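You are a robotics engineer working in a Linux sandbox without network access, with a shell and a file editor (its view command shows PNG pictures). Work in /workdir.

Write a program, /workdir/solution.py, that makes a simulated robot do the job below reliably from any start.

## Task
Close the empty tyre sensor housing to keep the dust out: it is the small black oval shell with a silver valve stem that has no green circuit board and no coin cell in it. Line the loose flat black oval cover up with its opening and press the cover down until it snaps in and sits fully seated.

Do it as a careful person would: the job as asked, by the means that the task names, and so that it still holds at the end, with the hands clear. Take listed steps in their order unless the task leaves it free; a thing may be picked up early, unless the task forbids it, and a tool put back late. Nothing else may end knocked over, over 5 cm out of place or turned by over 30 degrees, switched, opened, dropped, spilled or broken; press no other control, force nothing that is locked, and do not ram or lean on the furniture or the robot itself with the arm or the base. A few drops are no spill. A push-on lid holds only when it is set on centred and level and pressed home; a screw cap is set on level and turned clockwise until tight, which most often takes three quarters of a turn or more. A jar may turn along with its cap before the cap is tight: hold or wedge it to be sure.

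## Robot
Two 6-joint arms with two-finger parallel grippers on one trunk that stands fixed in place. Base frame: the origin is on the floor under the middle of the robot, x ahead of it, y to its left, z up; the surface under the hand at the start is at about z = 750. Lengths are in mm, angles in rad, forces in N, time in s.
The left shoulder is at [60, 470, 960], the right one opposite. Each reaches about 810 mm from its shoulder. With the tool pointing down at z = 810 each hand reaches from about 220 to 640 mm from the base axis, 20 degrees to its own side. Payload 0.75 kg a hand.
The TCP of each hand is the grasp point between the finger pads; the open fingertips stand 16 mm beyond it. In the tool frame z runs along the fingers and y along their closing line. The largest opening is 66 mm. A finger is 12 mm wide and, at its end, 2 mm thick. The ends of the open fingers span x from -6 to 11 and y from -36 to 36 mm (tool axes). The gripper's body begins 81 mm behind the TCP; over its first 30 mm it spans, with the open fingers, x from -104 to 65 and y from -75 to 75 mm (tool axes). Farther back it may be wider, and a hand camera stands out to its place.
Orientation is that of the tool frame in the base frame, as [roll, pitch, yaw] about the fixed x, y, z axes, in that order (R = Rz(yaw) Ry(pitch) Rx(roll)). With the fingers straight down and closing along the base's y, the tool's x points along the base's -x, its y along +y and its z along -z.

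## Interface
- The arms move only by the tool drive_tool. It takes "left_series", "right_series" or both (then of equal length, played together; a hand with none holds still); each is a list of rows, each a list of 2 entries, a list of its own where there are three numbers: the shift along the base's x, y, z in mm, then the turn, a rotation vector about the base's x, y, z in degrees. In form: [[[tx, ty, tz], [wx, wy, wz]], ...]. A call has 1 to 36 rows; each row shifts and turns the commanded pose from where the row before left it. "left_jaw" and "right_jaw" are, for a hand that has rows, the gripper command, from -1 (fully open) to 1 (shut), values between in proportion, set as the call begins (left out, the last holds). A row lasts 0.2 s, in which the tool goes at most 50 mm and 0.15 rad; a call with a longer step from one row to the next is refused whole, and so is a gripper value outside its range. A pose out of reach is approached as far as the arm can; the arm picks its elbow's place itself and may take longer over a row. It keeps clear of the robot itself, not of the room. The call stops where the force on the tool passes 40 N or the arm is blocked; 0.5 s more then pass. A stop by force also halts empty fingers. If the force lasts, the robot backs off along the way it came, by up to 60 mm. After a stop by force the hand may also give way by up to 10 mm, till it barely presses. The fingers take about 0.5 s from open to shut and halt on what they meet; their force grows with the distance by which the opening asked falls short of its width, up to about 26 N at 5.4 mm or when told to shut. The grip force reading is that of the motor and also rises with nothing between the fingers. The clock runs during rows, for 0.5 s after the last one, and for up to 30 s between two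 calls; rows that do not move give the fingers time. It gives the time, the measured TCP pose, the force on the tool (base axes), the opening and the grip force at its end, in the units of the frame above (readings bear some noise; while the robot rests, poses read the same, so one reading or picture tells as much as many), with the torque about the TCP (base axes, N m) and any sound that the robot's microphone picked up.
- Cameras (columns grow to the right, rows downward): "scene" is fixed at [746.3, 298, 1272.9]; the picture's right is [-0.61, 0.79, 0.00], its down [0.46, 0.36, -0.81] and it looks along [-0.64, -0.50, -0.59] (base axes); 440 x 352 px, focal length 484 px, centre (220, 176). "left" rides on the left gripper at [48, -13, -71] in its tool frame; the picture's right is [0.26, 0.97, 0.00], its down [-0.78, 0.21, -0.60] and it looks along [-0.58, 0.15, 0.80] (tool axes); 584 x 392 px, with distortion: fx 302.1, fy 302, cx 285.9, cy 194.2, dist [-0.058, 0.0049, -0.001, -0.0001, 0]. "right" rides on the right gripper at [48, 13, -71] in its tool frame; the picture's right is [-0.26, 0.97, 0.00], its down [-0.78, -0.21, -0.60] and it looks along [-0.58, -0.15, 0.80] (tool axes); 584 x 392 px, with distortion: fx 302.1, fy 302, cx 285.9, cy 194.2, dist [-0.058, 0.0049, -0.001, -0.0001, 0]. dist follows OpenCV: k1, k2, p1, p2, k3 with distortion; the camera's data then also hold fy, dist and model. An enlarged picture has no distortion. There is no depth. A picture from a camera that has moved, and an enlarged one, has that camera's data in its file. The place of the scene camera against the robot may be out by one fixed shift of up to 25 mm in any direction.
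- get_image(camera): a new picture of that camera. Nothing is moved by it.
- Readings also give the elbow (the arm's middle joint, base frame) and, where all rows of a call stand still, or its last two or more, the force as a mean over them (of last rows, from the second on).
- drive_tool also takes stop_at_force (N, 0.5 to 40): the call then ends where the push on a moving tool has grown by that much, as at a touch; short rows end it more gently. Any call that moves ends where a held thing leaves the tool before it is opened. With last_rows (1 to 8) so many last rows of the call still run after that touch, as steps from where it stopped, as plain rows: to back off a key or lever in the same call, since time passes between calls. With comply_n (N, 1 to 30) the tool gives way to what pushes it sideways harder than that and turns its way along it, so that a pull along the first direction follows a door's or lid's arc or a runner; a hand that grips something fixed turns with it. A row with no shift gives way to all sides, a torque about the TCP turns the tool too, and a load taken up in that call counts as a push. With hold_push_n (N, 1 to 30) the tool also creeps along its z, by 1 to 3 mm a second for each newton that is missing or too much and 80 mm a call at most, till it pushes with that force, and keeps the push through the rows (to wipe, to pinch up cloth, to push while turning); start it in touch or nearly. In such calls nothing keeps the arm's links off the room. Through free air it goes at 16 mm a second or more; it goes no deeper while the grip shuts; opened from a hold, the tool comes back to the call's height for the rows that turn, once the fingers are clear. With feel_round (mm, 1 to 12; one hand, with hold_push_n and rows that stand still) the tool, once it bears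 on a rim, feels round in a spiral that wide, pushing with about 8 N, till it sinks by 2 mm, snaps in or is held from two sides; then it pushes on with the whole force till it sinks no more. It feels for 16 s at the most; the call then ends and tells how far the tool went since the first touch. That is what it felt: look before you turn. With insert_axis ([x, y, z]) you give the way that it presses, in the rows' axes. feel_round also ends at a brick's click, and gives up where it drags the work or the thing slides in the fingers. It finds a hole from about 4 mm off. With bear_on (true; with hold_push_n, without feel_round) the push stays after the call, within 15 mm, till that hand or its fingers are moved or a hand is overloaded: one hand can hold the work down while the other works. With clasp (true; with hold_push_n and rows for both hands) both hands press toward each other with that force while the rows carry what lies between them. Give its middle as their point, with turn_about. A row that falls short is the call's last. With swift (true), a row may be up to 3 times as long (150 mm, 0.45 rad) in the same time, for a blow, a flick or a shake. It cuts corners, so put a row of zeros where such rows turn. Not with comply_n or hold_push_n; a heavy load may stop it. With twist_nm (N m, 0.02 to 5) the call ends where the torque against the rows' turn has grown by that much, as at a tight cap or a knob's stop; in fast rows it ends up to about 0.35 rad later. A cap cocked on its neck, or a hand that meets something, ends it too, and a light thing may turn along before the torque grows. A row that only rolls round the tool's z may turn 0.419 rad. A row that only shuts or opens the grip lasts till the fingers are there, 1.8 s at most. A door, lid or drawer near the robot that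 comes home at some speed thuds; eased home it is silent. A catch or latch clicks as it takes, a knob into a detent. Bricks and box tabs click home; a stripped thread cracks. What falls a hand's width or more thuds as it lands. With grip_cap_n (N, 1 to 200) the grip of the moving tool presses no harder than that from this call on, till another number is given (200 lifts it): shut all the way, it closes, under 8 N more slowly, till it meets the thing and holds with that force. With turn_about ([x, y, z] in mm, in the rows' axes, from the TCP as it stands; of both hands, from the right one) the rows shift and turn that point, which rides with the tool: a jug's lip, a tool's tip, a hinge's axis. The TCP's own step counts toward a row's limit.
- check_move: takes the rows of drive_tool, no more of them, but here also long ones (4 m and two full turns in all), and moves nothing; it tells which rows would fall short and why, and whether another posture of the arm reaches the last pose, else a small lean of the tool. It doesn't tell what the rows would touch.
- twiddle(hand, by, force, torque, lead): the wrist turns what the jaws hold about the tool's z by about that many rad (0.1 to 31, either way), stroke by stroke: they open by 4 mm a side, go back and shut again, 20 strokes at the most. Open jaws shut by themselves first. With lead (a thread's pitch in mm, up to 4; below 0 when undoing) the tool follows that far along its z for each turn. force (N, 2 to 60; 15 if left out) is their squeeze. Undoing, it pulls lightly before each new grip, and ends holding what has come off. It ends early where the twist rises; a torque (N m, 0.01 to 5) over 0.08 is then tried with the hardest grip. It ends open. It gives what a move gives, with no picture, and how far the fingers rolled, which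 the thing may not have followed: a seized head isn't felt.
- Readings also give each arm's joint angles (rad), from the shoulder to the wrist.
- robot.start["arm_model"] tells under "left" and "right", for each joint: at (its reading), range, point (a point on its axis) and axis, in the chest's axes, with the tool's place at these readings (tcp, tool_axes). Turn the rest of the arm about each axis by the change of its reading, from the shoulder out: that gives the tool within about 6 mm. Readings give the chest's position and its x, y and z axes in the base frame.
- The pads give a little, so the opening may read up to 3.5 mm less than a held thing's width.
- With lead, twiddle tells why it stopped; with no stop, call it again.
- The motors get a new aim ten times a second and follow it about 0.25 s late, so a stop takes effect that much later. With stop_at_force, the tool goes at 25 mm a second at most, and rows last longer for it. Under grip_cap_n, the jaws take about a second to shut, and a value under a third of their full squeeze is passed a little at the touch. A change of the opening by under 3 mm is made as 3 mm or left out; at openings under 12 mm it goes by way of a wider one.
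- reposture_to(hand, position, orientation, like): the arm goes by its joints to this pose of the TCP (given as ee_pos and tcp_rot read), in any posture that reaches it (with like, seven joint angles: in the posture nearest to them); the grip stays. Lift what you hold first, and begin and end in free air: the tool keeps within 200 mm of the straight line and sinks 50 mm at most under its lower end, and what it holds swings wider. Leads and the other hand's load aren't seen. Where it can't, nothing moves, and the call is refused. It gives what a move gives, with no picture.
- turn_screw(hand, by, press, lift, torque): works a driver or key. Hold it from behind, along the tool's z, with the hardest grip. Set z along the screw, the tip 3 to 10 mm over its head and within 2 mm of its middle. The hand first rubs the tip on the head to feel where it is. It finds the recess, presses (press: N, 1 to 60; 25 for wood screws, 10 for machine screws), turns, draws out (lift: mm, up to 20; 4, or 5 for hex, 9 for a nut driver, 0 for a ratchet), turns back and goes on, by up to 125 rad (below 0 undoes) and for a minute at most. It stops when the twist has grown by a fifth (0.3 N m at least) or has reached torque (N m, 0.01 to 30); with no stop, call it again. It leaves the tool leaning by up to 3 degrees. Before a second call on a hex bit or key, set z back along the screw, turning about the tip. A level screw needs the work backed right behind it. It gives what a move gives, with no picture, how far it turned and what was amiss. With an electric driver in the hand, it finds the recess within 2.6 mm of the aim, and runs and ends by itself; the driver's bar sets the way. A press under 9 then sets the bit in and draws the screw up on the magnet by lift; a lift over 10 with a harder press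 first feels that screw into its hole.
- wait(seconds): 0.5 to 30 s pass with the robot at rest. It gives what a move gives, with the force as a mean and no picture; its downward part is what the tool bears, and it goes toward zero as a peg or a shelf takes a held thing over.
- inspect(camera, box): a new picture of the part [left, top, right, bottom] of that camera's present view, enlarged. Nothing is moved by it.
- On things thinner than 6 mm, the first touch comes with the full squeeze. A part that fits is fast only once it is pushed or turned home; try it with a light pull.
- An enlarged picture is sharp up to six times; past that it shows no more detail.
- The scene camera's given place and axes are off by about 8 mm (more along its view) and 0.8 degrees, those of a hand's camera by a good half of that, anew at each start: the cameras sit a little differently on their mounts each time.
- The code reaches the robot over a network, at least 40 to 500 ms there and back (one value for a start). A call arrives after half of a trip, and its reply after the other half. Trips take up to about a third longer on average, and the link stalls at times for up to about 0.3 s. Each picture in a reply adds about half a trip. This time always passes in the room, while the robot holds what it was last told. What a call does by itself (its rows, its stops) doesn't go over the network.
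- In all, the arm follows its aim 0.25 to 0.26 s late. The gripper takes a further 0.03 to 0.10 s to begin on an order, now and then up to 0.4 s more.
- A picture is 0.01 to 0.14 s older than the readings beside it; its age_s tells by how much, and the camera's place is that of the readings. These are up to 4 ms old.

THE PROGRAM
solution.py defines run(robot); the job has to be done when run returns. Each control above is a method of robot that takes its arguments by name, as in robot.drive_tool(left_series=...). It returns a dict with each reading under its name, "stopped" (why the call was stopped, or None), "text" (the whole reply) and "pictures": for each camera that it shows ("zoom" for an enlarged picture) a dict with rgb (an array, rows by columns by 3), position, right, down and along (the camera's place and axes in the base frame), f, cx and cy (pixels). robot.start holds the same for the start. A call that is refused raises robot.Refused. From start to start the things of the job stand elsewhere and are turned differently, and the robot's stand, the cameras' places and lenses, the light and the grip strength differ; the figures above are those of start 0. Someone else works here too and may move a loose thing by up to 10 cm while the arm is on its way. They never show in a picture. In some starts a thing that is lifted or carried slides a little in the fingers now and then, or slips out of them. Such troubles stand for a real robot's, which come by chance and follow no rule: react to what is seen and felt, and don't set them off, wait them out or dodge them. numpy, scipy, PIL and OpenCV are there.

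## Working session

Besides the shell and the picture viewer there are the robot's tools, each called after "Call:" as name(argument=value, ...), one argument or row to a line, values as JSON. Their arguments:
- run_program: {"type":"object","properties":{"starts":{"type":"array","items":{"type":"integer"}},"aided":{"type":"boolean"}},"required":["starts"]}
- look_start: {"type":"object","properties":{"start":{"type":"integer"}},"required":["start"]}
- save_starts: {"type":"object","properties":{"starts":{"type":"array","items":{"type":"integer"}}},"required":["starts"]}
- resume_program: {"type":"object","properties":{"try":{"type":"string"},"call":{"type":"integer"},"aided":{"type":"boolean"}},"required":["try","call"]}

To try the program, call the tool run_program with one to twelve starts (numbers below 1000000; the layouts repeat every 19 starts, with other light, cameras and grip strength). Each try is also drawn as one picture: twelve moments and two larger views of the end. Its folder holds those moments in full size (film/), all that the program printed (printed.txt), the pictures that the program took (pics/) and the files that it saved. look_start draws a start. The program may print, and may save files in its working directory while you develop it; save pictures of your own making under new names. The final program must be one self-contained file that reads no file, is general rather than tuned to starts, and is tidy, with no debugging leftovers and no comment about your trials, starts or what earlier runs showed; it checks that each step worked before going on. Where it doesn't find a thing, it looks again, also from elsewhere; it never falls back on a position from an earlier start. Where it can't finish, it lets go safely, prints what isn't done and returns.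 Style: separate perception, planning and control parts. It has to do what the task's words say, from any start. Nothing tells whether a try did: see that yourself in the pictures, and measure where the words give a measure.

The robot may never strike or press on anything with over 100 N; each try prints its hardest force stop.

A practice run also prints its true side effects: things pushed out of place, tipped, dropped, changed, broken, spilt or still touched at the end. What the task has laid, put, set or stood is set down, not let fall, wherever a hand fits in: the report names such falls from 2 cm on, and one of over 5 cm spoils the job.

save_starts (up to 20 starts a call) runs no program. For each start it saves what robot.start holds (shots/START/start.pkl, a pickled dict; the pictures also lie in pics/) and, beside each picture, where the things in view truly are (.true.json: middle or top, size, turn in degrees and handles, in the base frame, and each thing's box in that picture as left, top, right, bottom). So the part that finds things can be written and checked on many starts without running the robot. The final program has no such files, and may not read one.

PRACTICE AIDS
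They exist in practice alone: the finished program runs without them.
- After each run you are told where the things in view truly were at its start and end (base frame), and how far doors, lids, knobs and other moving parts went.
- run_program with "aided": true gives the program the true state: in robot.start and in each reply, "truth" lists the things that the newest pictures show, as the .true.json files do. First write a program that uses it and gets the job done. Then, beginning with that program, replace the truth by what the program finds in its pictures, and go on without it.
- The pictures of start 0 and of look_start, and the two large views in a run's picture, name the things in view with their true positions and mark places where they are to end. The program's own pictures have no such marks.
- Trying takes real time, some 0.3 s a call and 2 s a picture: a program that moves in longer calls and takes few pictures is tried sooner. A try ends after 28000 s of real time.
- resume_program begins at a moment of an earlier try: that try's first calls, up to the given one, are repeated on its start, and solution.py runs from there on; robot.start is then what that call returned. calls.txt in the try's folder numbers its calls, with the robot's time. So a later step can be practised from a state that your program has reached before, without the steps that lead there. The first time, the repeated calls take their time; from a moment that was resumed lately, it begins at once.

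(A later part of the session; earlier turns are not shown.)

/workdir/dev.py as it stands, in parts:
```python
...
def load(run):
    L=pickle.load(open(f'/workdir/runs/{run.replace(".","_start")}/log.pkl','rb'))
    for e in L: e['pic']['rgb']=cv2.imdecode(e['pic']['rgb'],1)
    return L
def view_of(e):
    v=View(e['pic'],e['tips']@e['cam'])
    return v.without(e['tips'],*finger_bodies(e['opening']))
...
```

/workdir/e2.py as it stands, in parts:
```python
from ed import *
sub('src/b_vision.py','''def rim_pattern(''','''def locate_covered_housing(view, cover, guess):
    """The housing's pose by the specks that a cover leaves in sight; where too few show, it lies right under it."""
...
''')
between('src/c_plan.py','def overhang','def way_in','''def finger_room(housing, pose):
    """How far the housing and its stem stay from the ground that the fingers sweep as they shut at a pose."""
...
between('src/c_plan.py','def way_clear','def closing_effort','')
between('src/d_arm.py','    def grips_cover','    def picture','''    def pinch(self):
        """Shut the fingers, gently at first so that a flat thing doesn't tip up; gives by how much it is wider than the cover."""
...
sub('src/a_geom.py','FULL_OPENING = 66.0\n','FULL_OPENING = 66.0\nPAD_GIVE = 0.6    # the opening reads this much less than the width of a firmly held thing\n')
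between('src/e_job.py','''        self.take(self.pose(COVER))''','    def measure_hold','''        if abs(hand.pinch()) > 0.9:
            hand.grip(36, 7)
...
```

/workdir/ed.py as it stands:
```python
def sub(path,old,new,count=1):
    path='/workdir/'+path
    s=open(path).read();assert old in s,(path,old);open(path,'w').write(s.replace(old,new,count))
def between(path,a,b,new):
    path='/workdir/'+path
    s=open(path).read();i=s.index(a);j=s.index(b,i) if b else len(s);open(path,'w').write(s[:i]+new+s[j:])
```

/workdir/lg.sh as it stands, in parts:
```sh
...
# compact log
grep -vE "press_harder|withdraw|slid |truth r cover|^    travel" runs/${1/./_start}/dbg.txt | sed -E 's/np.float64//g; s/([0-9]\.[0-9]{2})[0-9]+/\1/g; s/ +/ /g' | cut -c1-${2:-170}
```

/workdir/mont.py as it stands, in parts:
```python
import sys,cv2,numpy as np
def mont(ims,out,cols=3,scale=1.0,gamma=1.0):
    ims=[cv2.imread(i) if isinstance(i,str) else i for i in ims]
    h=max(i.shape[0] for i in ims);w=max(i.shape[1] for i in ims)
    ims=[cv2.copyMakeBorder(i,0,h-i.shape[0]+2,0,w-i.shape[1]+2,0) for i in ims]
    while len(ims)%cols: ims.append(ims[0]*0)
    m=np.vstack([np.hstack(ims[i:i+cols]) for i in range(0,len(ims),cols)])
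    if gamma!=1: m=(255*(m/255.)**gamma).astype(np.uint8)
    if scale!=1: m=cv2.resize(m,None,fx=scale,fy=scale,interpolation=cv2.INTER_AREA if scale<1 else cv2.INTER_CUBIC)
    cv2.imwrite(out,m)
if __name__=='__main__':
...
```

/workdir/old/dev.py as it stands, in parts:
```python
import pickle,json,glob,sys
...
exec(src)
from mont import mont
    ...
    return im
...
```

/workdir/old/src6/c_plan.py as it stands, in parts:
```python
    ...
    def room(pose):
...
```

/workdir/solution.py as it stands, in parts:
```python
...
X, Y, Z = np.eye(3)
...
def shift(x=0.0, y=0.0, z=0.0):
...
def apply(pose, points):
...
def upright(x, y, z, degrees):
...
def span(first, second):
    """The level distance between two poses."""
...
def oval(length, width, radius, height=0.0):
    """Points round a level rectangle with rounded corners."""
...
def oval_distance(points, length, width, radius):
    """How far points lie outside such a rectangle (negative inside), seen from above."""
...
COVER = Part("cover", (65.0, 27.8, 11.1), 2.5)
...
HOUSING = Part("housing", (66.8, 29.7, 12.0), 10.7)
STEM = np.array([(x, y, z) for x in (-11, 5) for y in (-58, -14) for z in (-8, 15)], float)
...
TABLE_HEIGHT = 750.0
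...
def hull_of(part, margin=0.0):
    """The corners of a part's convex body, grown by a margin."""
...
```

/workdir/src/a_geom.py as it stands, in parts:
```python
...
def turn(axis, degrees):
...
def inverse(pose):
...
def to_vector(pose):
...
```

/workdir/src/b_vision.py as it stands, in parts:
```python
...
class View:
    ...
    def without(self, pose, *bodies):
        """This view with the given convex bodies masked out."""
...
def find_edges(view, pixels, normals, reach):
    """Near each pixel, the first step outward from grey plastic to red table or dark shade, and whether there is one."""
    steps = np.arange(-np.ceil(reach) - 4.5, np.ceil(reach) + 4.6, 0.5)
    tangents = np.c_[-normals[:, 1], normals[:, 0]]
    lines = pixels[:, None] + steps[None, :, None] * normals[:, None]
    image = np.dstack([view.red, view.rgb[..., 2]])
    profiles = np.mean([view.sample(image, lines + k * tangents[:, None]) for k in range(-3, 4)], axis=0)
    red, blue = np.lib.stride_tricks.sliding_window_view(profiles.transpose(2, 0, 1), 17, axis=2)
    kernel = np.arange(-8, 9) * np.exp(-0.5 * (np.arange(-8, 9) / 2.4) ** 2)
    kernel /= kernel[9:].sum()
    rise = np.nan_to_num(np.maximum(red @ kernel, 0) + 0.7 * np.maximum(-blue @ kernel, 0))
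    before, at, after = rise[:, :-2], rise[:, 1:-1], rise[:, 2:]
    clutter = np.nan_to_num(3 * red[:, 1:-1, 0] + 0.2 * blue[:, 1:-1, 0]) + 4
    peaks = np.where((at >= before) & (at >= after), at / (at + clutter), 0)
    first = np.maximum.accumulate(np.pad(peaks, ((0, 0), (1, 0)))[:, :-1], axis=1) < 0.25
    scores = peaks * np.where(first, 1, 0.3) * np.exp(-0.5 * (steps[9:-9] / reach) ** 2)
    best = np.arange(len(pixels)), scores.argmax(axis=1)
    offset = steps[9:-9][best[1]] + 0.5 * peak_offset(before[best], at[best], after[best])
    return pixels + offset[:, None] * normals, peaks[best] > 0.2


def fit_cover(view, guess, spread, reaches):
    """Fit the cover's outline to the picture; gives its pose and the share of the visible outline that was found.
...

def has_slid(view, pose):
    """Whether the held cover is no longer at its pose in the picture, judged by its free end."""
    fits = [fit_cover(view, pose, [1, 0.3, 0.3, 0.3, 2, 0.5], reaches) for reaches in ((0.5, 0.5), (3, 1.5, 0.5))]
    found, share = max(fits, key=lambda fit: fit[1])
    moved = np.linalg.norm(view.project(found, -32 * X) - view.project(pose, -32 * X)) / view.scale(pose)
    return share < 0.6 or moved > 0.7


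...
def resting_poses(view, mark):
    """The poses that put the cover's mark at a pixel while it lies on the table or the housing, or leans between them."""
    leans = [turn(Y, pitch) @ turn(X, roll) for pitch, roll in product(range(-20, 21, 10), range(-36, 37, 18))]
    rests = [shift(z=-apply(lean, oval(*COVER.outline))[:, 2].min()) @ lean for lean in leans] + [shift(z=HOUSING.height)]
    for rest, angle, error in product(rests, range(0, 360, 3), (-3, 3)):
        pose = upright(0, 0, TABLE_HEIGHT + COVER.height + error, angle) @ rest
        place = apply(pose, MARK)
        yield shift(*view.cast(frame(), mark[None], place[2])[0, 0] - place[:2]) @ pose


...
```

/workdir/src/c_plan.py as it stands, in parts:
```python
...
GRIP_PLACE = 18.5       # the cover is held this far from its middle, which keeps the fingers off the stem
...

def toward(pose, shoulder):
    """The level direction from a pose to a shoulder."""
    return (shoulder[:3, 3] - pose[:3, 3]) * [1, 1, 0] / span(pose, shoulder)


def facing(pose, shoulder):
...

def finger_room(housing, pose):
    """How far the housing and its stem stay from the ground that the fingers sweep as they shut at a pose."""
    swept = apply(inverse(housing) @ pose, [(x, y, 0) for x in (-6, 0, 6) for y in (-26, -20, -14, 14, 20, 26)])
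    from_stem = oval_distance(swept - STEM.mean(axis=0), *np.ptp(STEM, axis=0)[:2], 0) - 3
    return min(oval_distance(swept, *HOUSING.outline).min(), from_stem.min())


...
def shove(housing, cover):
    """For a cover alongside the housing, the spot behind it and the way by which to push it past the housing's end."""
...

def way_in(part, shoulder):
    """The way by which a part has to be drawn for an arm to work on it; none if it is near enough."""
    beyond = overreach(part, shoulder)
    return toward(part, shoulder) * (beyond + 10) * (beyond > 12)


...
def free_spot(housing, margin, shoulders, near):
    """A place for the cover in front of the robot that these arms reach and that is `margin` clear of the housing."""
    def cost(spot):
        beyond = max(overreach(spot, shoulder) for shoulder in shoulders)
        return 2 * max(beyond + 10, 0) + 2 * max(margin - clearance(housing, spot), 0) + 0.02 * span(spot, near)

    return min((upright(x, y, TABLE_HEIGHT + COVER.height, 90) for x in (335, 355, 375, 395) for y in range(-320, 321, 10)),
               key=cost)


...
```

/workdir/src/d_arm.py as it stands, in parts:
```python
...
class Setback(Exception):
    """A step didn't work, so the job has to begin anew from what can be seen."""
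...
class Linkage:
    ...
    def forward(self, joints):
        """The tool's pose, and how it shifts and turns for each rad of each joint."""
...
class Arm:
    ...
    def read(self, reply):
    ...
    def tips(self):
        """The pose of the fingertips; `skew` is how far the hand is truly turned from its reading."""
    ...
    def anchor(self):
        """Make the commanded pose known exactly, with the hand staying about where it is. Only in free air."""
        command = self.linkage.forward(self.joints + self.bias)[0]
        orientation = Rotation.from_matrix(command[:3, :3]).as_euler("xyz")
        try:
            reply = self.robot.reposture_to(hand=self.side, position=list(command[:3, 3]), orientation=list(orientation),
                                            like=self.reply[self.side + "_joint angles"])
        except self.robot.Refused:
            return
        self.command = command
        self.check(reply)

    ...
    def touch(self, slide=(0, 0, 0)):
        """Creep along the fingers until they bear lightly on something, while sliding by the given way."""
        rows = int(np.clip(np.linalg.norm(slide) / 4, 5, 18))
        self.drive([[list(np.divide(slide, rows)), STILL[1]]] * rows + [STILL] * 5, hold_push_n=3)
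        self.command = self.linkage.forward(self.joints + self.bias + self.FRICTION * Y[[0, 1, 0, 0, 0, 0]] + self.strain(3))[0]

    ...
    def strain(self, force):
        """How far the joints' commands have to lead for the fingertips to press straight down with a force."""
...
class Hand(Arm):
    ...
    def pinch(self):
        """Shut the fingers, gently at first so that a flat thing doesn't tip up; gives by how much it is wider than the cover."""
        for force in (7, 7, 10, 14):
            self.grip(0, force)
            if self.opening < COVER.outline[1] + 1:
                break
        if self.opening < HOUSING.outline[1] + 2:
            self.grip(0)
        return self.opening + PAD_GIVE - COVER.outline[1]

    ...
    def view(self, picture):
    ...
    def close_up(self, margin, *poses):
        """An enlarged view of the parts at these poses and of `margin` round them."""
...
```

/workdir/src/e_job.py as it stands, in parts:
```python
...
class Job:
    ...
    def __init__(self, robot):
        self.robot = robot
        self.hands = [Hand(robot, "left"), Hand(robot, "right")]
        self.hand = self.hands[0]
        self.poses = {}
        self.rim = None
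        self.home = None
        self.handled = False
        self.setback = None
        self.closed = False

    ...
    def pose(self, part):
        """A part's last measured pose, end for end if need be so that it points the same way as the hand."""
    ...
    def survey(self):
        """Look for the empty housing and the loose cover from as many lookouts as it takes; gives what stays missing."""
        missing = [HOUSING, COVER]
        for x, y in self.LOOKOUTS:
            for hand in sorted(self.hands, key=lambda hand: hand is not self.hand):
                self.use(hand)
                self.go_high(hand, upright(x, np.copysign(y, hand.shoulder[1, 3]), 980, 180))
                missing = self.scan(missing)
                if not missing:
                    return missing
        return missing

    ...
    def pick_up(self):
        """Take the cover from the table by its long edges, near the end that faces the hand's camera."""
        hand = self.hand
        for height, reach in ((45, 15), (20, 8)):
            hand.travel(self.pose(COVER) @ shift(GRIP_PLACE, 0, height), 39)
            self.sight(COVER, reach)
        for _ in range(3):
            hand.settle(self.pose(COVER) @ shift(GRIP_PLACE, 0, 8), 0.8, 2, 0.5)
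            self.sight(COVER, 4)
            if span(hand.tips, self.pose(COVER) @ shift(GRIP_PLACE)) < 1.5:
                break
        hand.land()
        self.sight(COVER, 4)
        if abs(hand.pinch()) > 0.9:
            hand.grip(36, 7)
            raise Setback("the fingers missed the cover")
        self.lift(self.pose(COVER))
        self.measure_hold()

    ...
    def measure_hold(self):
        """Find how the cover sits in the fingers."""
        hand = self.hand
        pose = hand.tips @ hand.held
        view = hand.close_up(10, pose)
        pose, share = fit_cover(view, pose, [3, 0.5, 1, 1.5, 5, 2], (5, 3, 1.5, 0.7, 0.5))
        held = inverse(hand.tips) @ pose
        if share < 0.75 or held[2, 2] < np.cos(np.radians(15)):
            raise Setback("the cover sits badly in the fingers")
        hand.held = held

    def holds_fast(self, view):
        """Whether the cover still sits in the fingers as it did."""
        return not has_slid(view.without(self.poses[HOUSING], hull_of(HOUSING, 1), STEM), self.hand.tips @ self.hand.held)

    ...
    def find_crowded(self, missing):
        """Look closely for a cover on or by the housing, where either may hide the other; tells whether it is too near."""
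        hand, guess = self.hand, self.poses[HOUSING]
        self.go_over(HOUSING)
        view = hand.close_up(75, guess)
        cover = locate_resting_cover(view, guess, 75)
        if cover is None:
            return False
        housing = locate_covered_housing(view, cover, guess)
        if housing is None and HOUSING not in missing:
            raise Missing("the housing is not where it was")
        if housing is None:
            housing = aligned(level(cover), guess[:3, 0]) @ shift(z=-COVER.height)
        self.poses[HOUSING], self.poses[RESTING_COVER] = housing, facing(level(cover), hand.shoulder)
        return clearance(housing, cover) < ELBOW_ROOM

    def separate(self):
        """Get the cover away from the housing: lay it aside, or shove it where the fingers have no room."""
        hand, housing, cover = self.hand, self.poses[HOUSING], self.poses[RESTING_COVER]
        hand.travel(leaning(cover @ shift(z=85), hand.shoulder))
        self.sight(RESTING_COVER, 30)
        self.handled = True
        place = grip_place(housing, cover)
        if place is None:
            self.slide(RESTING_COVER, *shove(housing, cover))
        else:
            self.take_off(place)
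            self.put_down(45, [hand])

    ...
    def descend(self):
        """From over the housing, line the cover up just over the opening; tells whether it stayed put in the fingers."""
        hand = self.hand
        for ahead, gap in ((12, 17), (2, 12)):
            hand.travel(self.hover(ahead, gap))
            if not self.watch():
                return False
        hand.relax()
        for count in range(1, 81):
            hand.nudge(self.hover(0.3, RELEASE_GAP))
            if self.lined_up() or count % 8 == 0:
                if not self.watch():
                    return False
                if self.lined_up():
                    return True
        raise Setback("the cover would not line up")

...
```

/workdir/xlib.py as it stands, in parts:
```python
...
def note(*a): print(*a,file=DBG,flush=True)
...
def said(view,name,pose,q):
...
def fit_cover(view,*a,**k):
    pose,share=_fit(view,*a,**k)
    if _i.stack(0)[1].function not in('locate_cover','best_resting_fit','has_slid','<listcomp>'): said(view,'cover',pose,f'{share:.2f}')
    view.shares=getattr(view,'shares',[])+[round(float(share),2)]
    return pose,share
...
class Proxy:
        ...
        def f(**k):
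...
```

View /workdir/v/a.png

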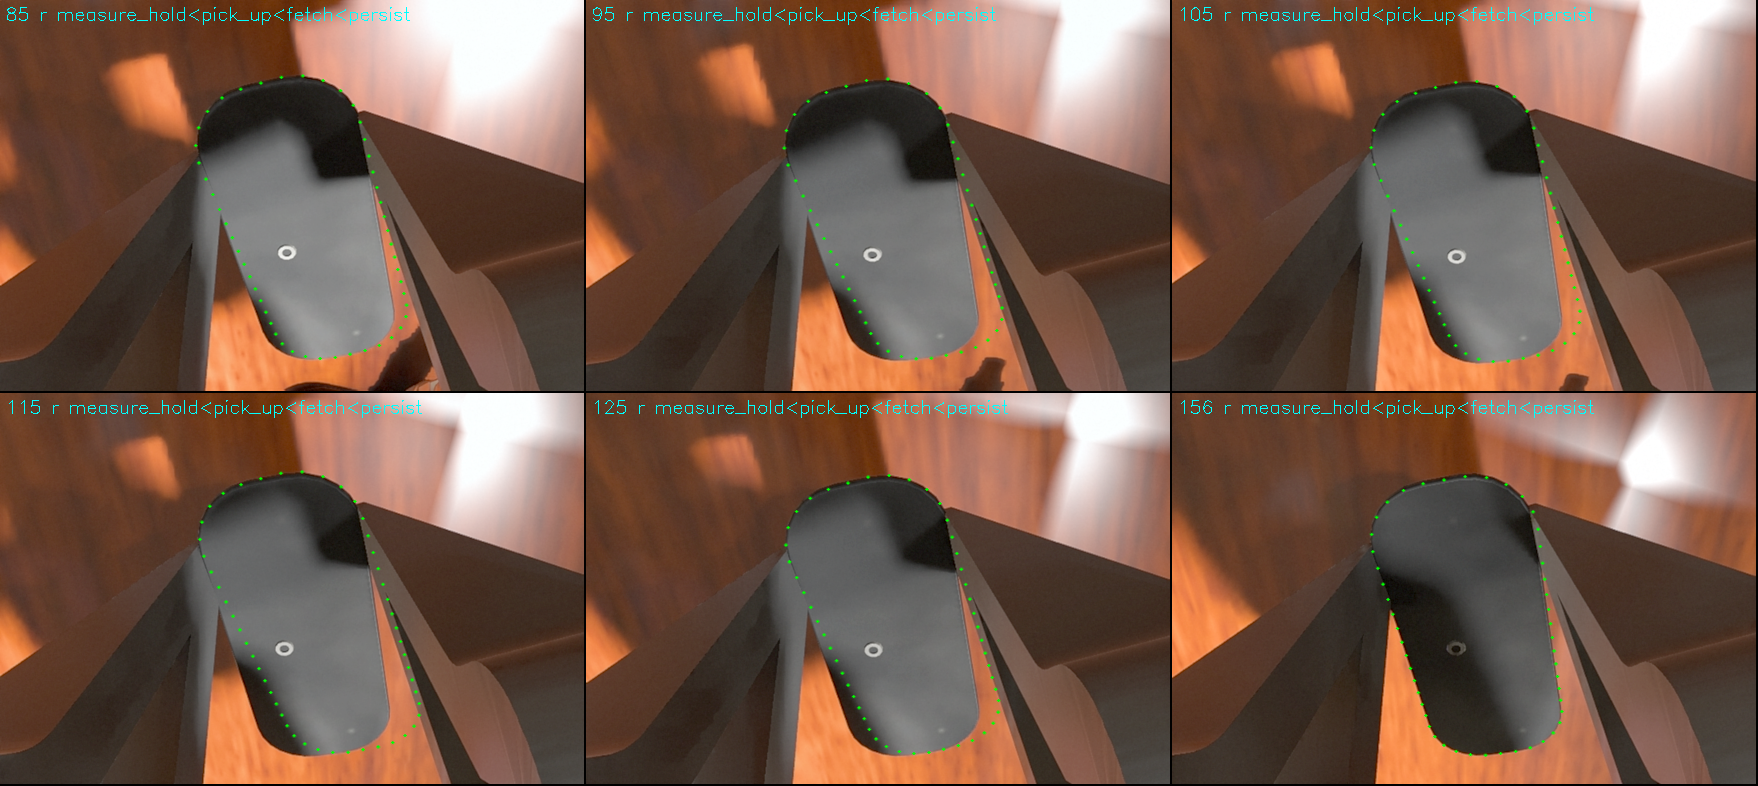

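```bash
cd /workdir; cat dev.py; cat > t35.py <<'E'
from dev import *
import glob,time
SP=[3, 0.5, 1, 1.5, 5, 2]
rows=[]
for d in sorted(glob.glob('runs/04[4-9]_start*')+glob.glob('runs/050_start*')):
    name=d[5:].replace('_start','.')
    try: L=load(name)
    except Exception as ex: continue
    for i,e in enumerate(L):
        if not e['tag'].startswith('measure_hold'): continue
        v=view_of(e);g=e['tips']@e['held']
        p0,s0=fit_cover(v,g,SP,(5,3,1.5,.7,.5))
        fits=[(p0,s0)]
        for a in (-6,-3,0,3,6):
            st=e['tips']@turn(Z,a)@e['held']
            fits.append(fit_cover(v,st,SP,(2,1.5,.7,.5)))
        k=int(np.argmax([f[1] for f in fits]));p,s=fits[k]
        dv=to_vector(inverse(p0)@p)
        rows.append((s0,s))
        if s0<.93 or np.abs(dv).max()>1: print(name,i,round(s0,2),'->',round(s,2),k,dv.round(1),[round(f[1],2) for f in fits],flush=True)
r=np.array(rows);print(len(r),(r<.75).sum(0),(r<.9).sum(0))
E
python3 t35.py 2>&1 | sed -E 's/np.float64//g' | tail -50
```

```text
import pickle,json,glob,sys
src=''.join(open(f).read() for f in sorted(glob.glob('/workdir/src/[a-z]_*.py')))
exec(src)
from mont import mont
np.set_printoptions(precision=2,suppress=True,linewidth=190)
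def toolpose(r,h): return frame(r[h+'_ee_pos'],Rotation.from_euler('xyz',r[h+'_tcp_rot']).as_matrix())
def bgr(rgb,g=.65): return np.ascontiguousarray((255*(np.nan_to_num(rgb)[:,:,::-1]/255.)**g).astype(np.uint8))
def draw(view,uv,col=(0,255,0),im=None,r=12):
    if im is None: im=bgr(view.rgb)
    for u in np.reshape(uv,(-1,2)): cv2.circle(im,(int(u[0]*16),int(u[1]*16)),r,col,-1,cv2.LINE_AA,4)
    return im
def truths(s):
    T={}
    for c in ['scene','left','right']:
        for t in json.load(open(f'shots/{s}/pics/000_{c}.true.json'))['things']: T.setdefault(t['name'],t)
    return T
def load(run):
    L=pickle.load(open(f'/workdir/runs/{run.replace(".","_start")}/log.pkl','rb'))
    for e in L: e['pic']['rgb']=cv2.imdecode(e['pic']['rgb'],1)
    return L
def view_of(e):
    v=View(e['pic'],e['tips']@e['cam'])
    return v.without(e['tips'],*finger_bodies(e['opening']))
def label(im,t): cv2.putText(im,t,(5,20),0,.6,(255,255,0),1);return im
044.0 37 0.92 -> 0.93 3 [ 0.1 -0.1  0.3 -0.  -0.4 -0.1] [(0.92), (0.92), (0.92), (0.93), (0.93), (0.93)]
044.1 15 0.93 -> 0.94 4 [ 0.1 -0.   0.2  0.  -0.1 -0. ] [(0.93), (0.9), (0.91), (0.89), (0.94), (0.9)]
044.18 49 0.83 -> 0.83 0 [0. 0. 0. 0. 0. 0.] [(0.83), (0.8), (0.83), (0.82), (0.81), (0.83)]
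045.1 15 0.91 -> 0.92 1 [-0.1  0.  -0.2 -0.2  0.1 -0. ] [(0.91), (0.92), (0.9), (0.91), (0.91), (0.84)]
045.16 35 0.84 -> 0.85 1 [-0.   0.  -0.1 -0.  -0.  -0. ] [(0.84), (0.85), (0.84), (0.83), (0.84), (0.84)]
045.18 30 0.9 -> 0.9 0 [0. 0. 0. 0. 0. 0.] [(0.9), (0.9), (0.9), (0.9), (0.54), (0.49)]
045.4 33 0.89 -> 0.89 0 [0. 0. 0. 0. 0. 0.] [(0.89), (0.82), (0.88), (0.89), (0.48), (0.48)]
045.6 47 0.88 -> 0.89 1 [ 0.   0.   0.  -0.1 -0.1  0. ] [(0.88), (0.89), (0.87), (0.88), (0.88), (0.88)]
046.103 23 0.84 -> 0.84 0 [0. 0. 0. 0. 0. 0.] [(0.84), (0.84), (0.84), (0.84), (0.82), (0.82)]
046.104 15 0.0 -> 0.0 0 [0. 0. 0. 0. 0. 0.] [0.0, 0.0, 0.0, 0.0, 0.0, 0.0]
046.111 21 0.74 -> 0.79 4 [-2.4  0.9 -2.2 -1.7  1.4  0.6] [(0.74), (0.78), (0.78), (0.78), (0.79), (0.75)]
046.111 35 0.78 -> 0.8 1 [-0.4  0.2 -0.6 -0.5  0.6  0.1] [(0.78), (0.8), (0.79), (0.79), (0.79), (0.8)]
048.120 38 0.85 -> 0.86 1 [-0.   0.  -0.  -0.1  0.  -0.1] [(0.85), (0.86), (0.86), (0.86), (0.86), (0.86)]
048.121 27 0.82 -> 0.84 4 [ 0.  -0.   0.1  0.1 -0.1 -0. ] [(0.82), (0.38), (0.82), (0.82), (0.84), (0.81)]
048.122 23 0.84 -> 0.84 0 [0. 0. 0. 0. 0. 0.] [(0.84), 0.0, (0.31), (0.42), (0.43), (0.41)]
048.122 29 0.92 -> 0.92 0 [0. 0. 0. 0. 0. 0.] [(0.92), (0.9), (0.9), (0.92), (0.9), (0.91)]
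048.122 46 0.82 -> 0.83 2 [-0.1  0.  -0.1 -0.1  0.  -0. ] [(0.82), (0.48), (0.83), (0.83), (0.79), (0.79)]
048.122 87 0.7 -> 0.82 2 [ 0.1  0.1 -0.3 -1.3 -1.8 -1. ] [(0.7), (0.81), (0.82), (0.82), (0.82), (0.37)]
048.122 123 0.82 -> 0.83 1 [-0.1  0.1 -0.3 -0.2  0.3 -0. ] [(0.82), (0.83), (0.83), (0.82), (0.83), (0.83)]
049.144 27 0.91 -> 0.92 1 [-0.1  0.1 -0.2 -0.2  0.3 -0. ] [(0.91), (0.92), (0.91), (0.91), (0.91), (0.74)]
049.164 17 0.53 -> 0.53 0 [0. 0. 0. 0. 0. 0.] [(0.53), 0.0, 0.0, 0.0, 0.0, 0.0]
050.1 15 0.92 -> 0.94 1 [ 0.   0.   0.  -0.4  0.1 -0.2] [(0.92), (0.94), (0.93), (0.92), (0.92), (0.93)]
050.10 30 0.89 -> 0.91 5 [-0.1 -0.1 -0.2  0.4  0.4 -0.1] [(0.89), (0.88), (0.88), (0.89), (0.89), (0.91)]
050.18 36 0.86 -> 0.86 0 [0. 0. 0. 0. 0. 0.] [(0.86), (0.85), (0.85), (0.86), (0.86), (0.86)]
050.3 85 0.69 -> 1.0 1 [-0.1  1.2 -0.4 -1.7  0.1 -3.7] [(0.69), (1.0), (1.0), (0.69), (0.68), (0.6)]
050.3 95 0.58 -> 0.98 2 [-0.2  2.4 -0.7 -0.3  0.1 -6.8] [(0.58), (0.97), (0.98), (0.98), (0.54), (0.54)]
050.3 105 0.49 -> 0.99 1 [-0.1  1.9 -0.4 -1.   0.  -5.7] [(0.49), (0.99), (0.99), (0.49), (0.51), (0.53)]
050.3 115 0.61 -> 1.0 1 [-0.4  3.2 -1.   3.3  0.4 -8.2] [(0.61), (1.0), (1.0), (1.0), (0.62), (0.61)]
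050.3 125 0.67 -> 1.0 1 [-0.2  2.  -0.5 -1.1  0.1 -6. ] [(0.67), (1.0), (0.99), (0.65), (0.65), (0.66)]
194 [9 2] [23 17]
```

```bash
cd /workdir; cp -r src old/src8; cat ed.py; python3 - <<'E'
from ed import *
sub('src/b_vision.py','''def has_slid(view, pose):''','''def locate_held_cover(view, tips, guess):
    """The cover's pose between the fingertips, or None. Turned starts keep the fit off the edges of shadows."""
    spread = [3, 0.5, 1, 1.5, 5, 2]
    best = fit_cover(view, tips @ guess, spread, (5, 3, 1.5, 0.7, 0.5))
    for angle in (-5, -2, 2, 5):
        fit = fit_cover(view, tips @ turn(Z, angle) @ guess, spread, (2, 1.5, 0.7, 0.5))
        if fit[1] > best[1] + 0.05:
            best = fit
    return inverse(tips) @ best[0] if best[1] > 0.75 else None


def has_slid(view, pose):''')
E
```

```text
def sub(path,old,new,count=1):
    path='/workdir/'+path
    s=open(path).read();assert old in s,(path,old);open(path,'w').write(s.replace(old,new,count))
def between(path,a,b,new):
    path='/workdir/'+path
    s=open(path).read();i=s.index(a);j=s.index(b,i) if b else len(s);open(path,'w').write(s[:i]+new+s[j:])
```

```bash
cd /workdir; python3 - <<'E'
from ed import *
between('src/c_plan.py','def finger_room','def way_in','''def room(housing, points):
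    """How far points stay from the housing and its stem, seen from above."""
    points = apply(inverse(housing), points)
    from_stem = oval_distance(points - STEM.mean(axis=0), *np.ptp(STEM, axis=0)[:2], 0) - 3
    return min(oval_distance(points, *HOUSING.outline).min(), from_stem.min())


def finger_room(housing, pose):
    """The room round the ground that the fingers sweep as they shut at a pose."""
    return room(housing, apply(pose, list(product((-6, 0, 6), (-26, -20, -14, 14, 20, 26), [0]))))


def drag(housing, cover):
    """A spot on a cover that is well clear of the housing, and the way by which to drag it off."""
    spot = max(product(range(-20, 21, 5), (-5, 0, 5), [0]),
               key=lambda spot: min(room(housing, apply(cover, spot)), 20) - 0.1 * np.linalg.norm(spot))
    return spot, 35 * toward(housing, cover @ shift(*spot))


def grip_place(housing, cover):
    """How far along a cover on or by the housing the fingers are to take it; None if it is better dragged off."""
    place = max(range(-20, 21, 2), key=lambda x: min(finger_room(housing, cover @ shift(x)), 10) - 0.05 * abs(x))
    if finger_room(housing, cover @ shift(place)) > 3:
        return place
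    if room(housing, cover[:3, 3]) > 0 and room(housing, apply(cover, drag(housing, cover)[0])) > 9:
        return None
    below = inverse(cover) @ housing
    in_line = abs(below[1, 0]) < 0.25
    return below[0, 3] - np.copysign(GRIP_PLACE, below[0, 3]) if in_line else place


''')
sub('src/c_plan.py','''def toward(pose, shoulder):
    """The level direction from a pose to a shoulder."""
    return (shoulder[:3, 3] - pose[:3, 3]) * [1, 1, 0] / span(pose, shoulder)''','''def toward(pose, goal):
    """The level direction from one pose to another."""
    return (goal[:3, 3] - pose[:3, 3]) * [1, 1, 0] / span(pose, goal)''')
sub('src/c_plan.py','''    return min((upright(x, y, TABLE_HEIGHT + COVER.height, 90) for x in (335, 355, 375, 395) for y in range(-320, 321, 10)),
               key=cost)''','''    places = product(range(335, 396, 20), range(-320, 321, 10))
    return min((upright(x, y, TABLE_HEIGHT + COVER.height, 90) for x, y in places), key=cost)''')
sub('src/e_job.py','*shove(housing, cover))','*drag(housing, cover))')
sub('src/e_job.py','lay it aside, or shove it where the fingers have no room.','lay it aside, or drag it off where the fingers have no room.')
between('src/e_job.py','        pose = hand.tips @ hand.held\n        view = hand.close_up(10, pose)','            raise Setback("the cover sits badly','''        held = locate_held_cover(hand.close_up(10, hand.tips @ hand.held), hand.tips, hand.held)
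        if held is None or held[2, 2] < np.cos(np.radians(15)):
''')
# long lines
sub('src/b_vision.py','"""Near each pixel, the first step outward from grey plastic to red table or dark shade, and whether there is one."""','"""Near each pixel, the first step outward from grey plastic to red table or dark shade, and if there is one."""')
sub('src/b_vision.py','"""The poses that put the cover\'s mark at a pixel while it lies on the table or the housing, or leans between them."""','"""The poses that put the cover\'s mark at a pixel while it lies on the table or the housing, or leans."""')
sub('src/b_vision.py','''    rests = [shift(z=-apply(lean, oval(*COVER.outline))[:, 2].min()) @ lean for lean in leans] + [shift(z=HOUSING.height)]
    for rest, angle, error in product(rests, range(0, 360, 3), (-3, 3)):''','''    rests = [shift(z=-apply(lean, oval(*COVER.outline))[:, 2].min()) @ lean for lean in leans]
    for rest, angle, error in product(rests + [shift(z=HOUSING.height)], range(0, 360, 3), (-3, 3)):''')
sub('src/d_arm.py','''        orientation = Rotation.from_matrix(command[:3, :3]).as_euler("xyz")
        try:
            reply = self.robot.reposture_to(hand=self.side, position=list(command[:3, 3]), orientation=list(orientation),
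''','''        position, orientation = list(command[:3, 3]), list(Rotation.from_matrix(command[:3, :3]).as_euler("xyz"))
        try:
            reply = self.robot.reposture_to(hand=self.side, position=position, orientation=orientation,
''')
sub('src/d_arm.py','''        self.command = self.linkage.forward(self.joints + self.bias + self.FRICTION * Y[[0, 1, 0, 0, 0, 0]] + self.strain(3))[0]''','''        lead = self.bias + self.FRICTION * [0, 1, 0, 0, 0, 0] + self.strain(3)
        self.command = self.linkage.forward(self.joints + lead)[0]''')
sub('src/d_arm.py','"""Shut the fingers, gently at first so that a flat thing doesn\'t tip up; gives by how much it is wider than the cover."""','"""Shut the fingers, gently at first lest a flat thing tip up; gives how much wider than the cover it is."""')
sub('src/e_job.py','"""Look for the empty housing and the loose cover from as many lookouts as it takes; gives what stays missing."""','"""Look for the empty housing and the cover from as many lookouts as it takes; gives what stays missing."""')
sub('src/e_job.py','''        return not has_slid(view.without(self.poses[HOUSING], hull_of(HOUSING, 1), STEM), self.hand.tips @ self.hand.held)''','''        view = view.without(self.poses[HOUSING], hull_of(HOUSING, 1), STEM)
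        return not has_slid(view, self.hand.tips @ self.hand.held)''')
sub('src/e_job.py','''        hand = self.hand
        spot = facing(free_spot(self.poses[HOUSING], margin, [each.shoulder for each in hands], hand.tips), hand.shoulder)''','''        hand, shoulders = self.hand, [each.shoulder for each in hands]
        spot = facing(free_spot(self.poses[HOUSING], margin, shoulders, hand.tips), hand.shoulder)''')
sub('src/e_job.py','"""Look closely for a cover on or by the housing, where either may hide the other; tells whether it is too near."""','"""Look closely for a cover on or by the housing, where either may hide the other; tells if it is too near."""')
sub('src/e_job.py','"""From over the housing, line the cover up just over the opening; tells whether it stayed put in the fingers."""','"""From over the housing, line the cover up just over the opening; tells if it stayed put in the fingers."""')
E
awk 'length>120{print FILENAME": "FNR": "length}' src/*.py; sed -n '/def measure_hold/,/def holds_fast/p' src/e_job.py
python3 - <<'E'
import re
s=open('/workdir/x8.py').read()
s=re.sub(r'DROPS=\{.*\}\n','DROPS={0:(5,-27,-8,28),1:(0,-36,0,28),3:(20,-30,20,28),4:(-15,-24,-10,28),8:(0,-26,5,28),9:(-20,22,10,28),5:(22,24,0,28),6:(-30,28,-20,28),10:(0,24,0,28),14:(10,-36,0,28),16:(-5,30,70,28),18:(25,-20,-5,28)}\n',s)
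open('/workdir/x8b.py','w').write(s)
E
sed -i "s/if _i.stack(0)\[1\].function not in('locate_cover',/if _i.stack(0)[1].function not in('locate_cover','locate_held_cover',/" xlib.py
cat >> xlib.py <<'E'
_lh=locate_held_cover
def locate_held_cover(view,tips,guess):
    p=_lh(view,tips,guess)
    if p is None: note(f'[{view.index}] no held cover',view.shares)
    else: said(view,'cover',tips@p,view.shares)
    return p
_dr=drag
def drag(h,c):
    r=_dr(h,c);note('    drag',r);return r
E
./mk.sh xlib.py x8b.py; python3 -c "import ast;ast.parse(open('/workdir/solution.py').read())"
```

```text
    def measure_hold(self):
        """Find how the cover sits in the fingers."""
        hand = self.hand
        held = locate_held_cover(hand.close_up(10, hand.tips @ hand.held), hand.tips, hand.held)
        if held is None or held[2, 2] < np.cos(np.radians(15)):
            raise Setback("the cover sits badly in the fingers")
        hand.held = held

    def holds_fast(self, view):
```

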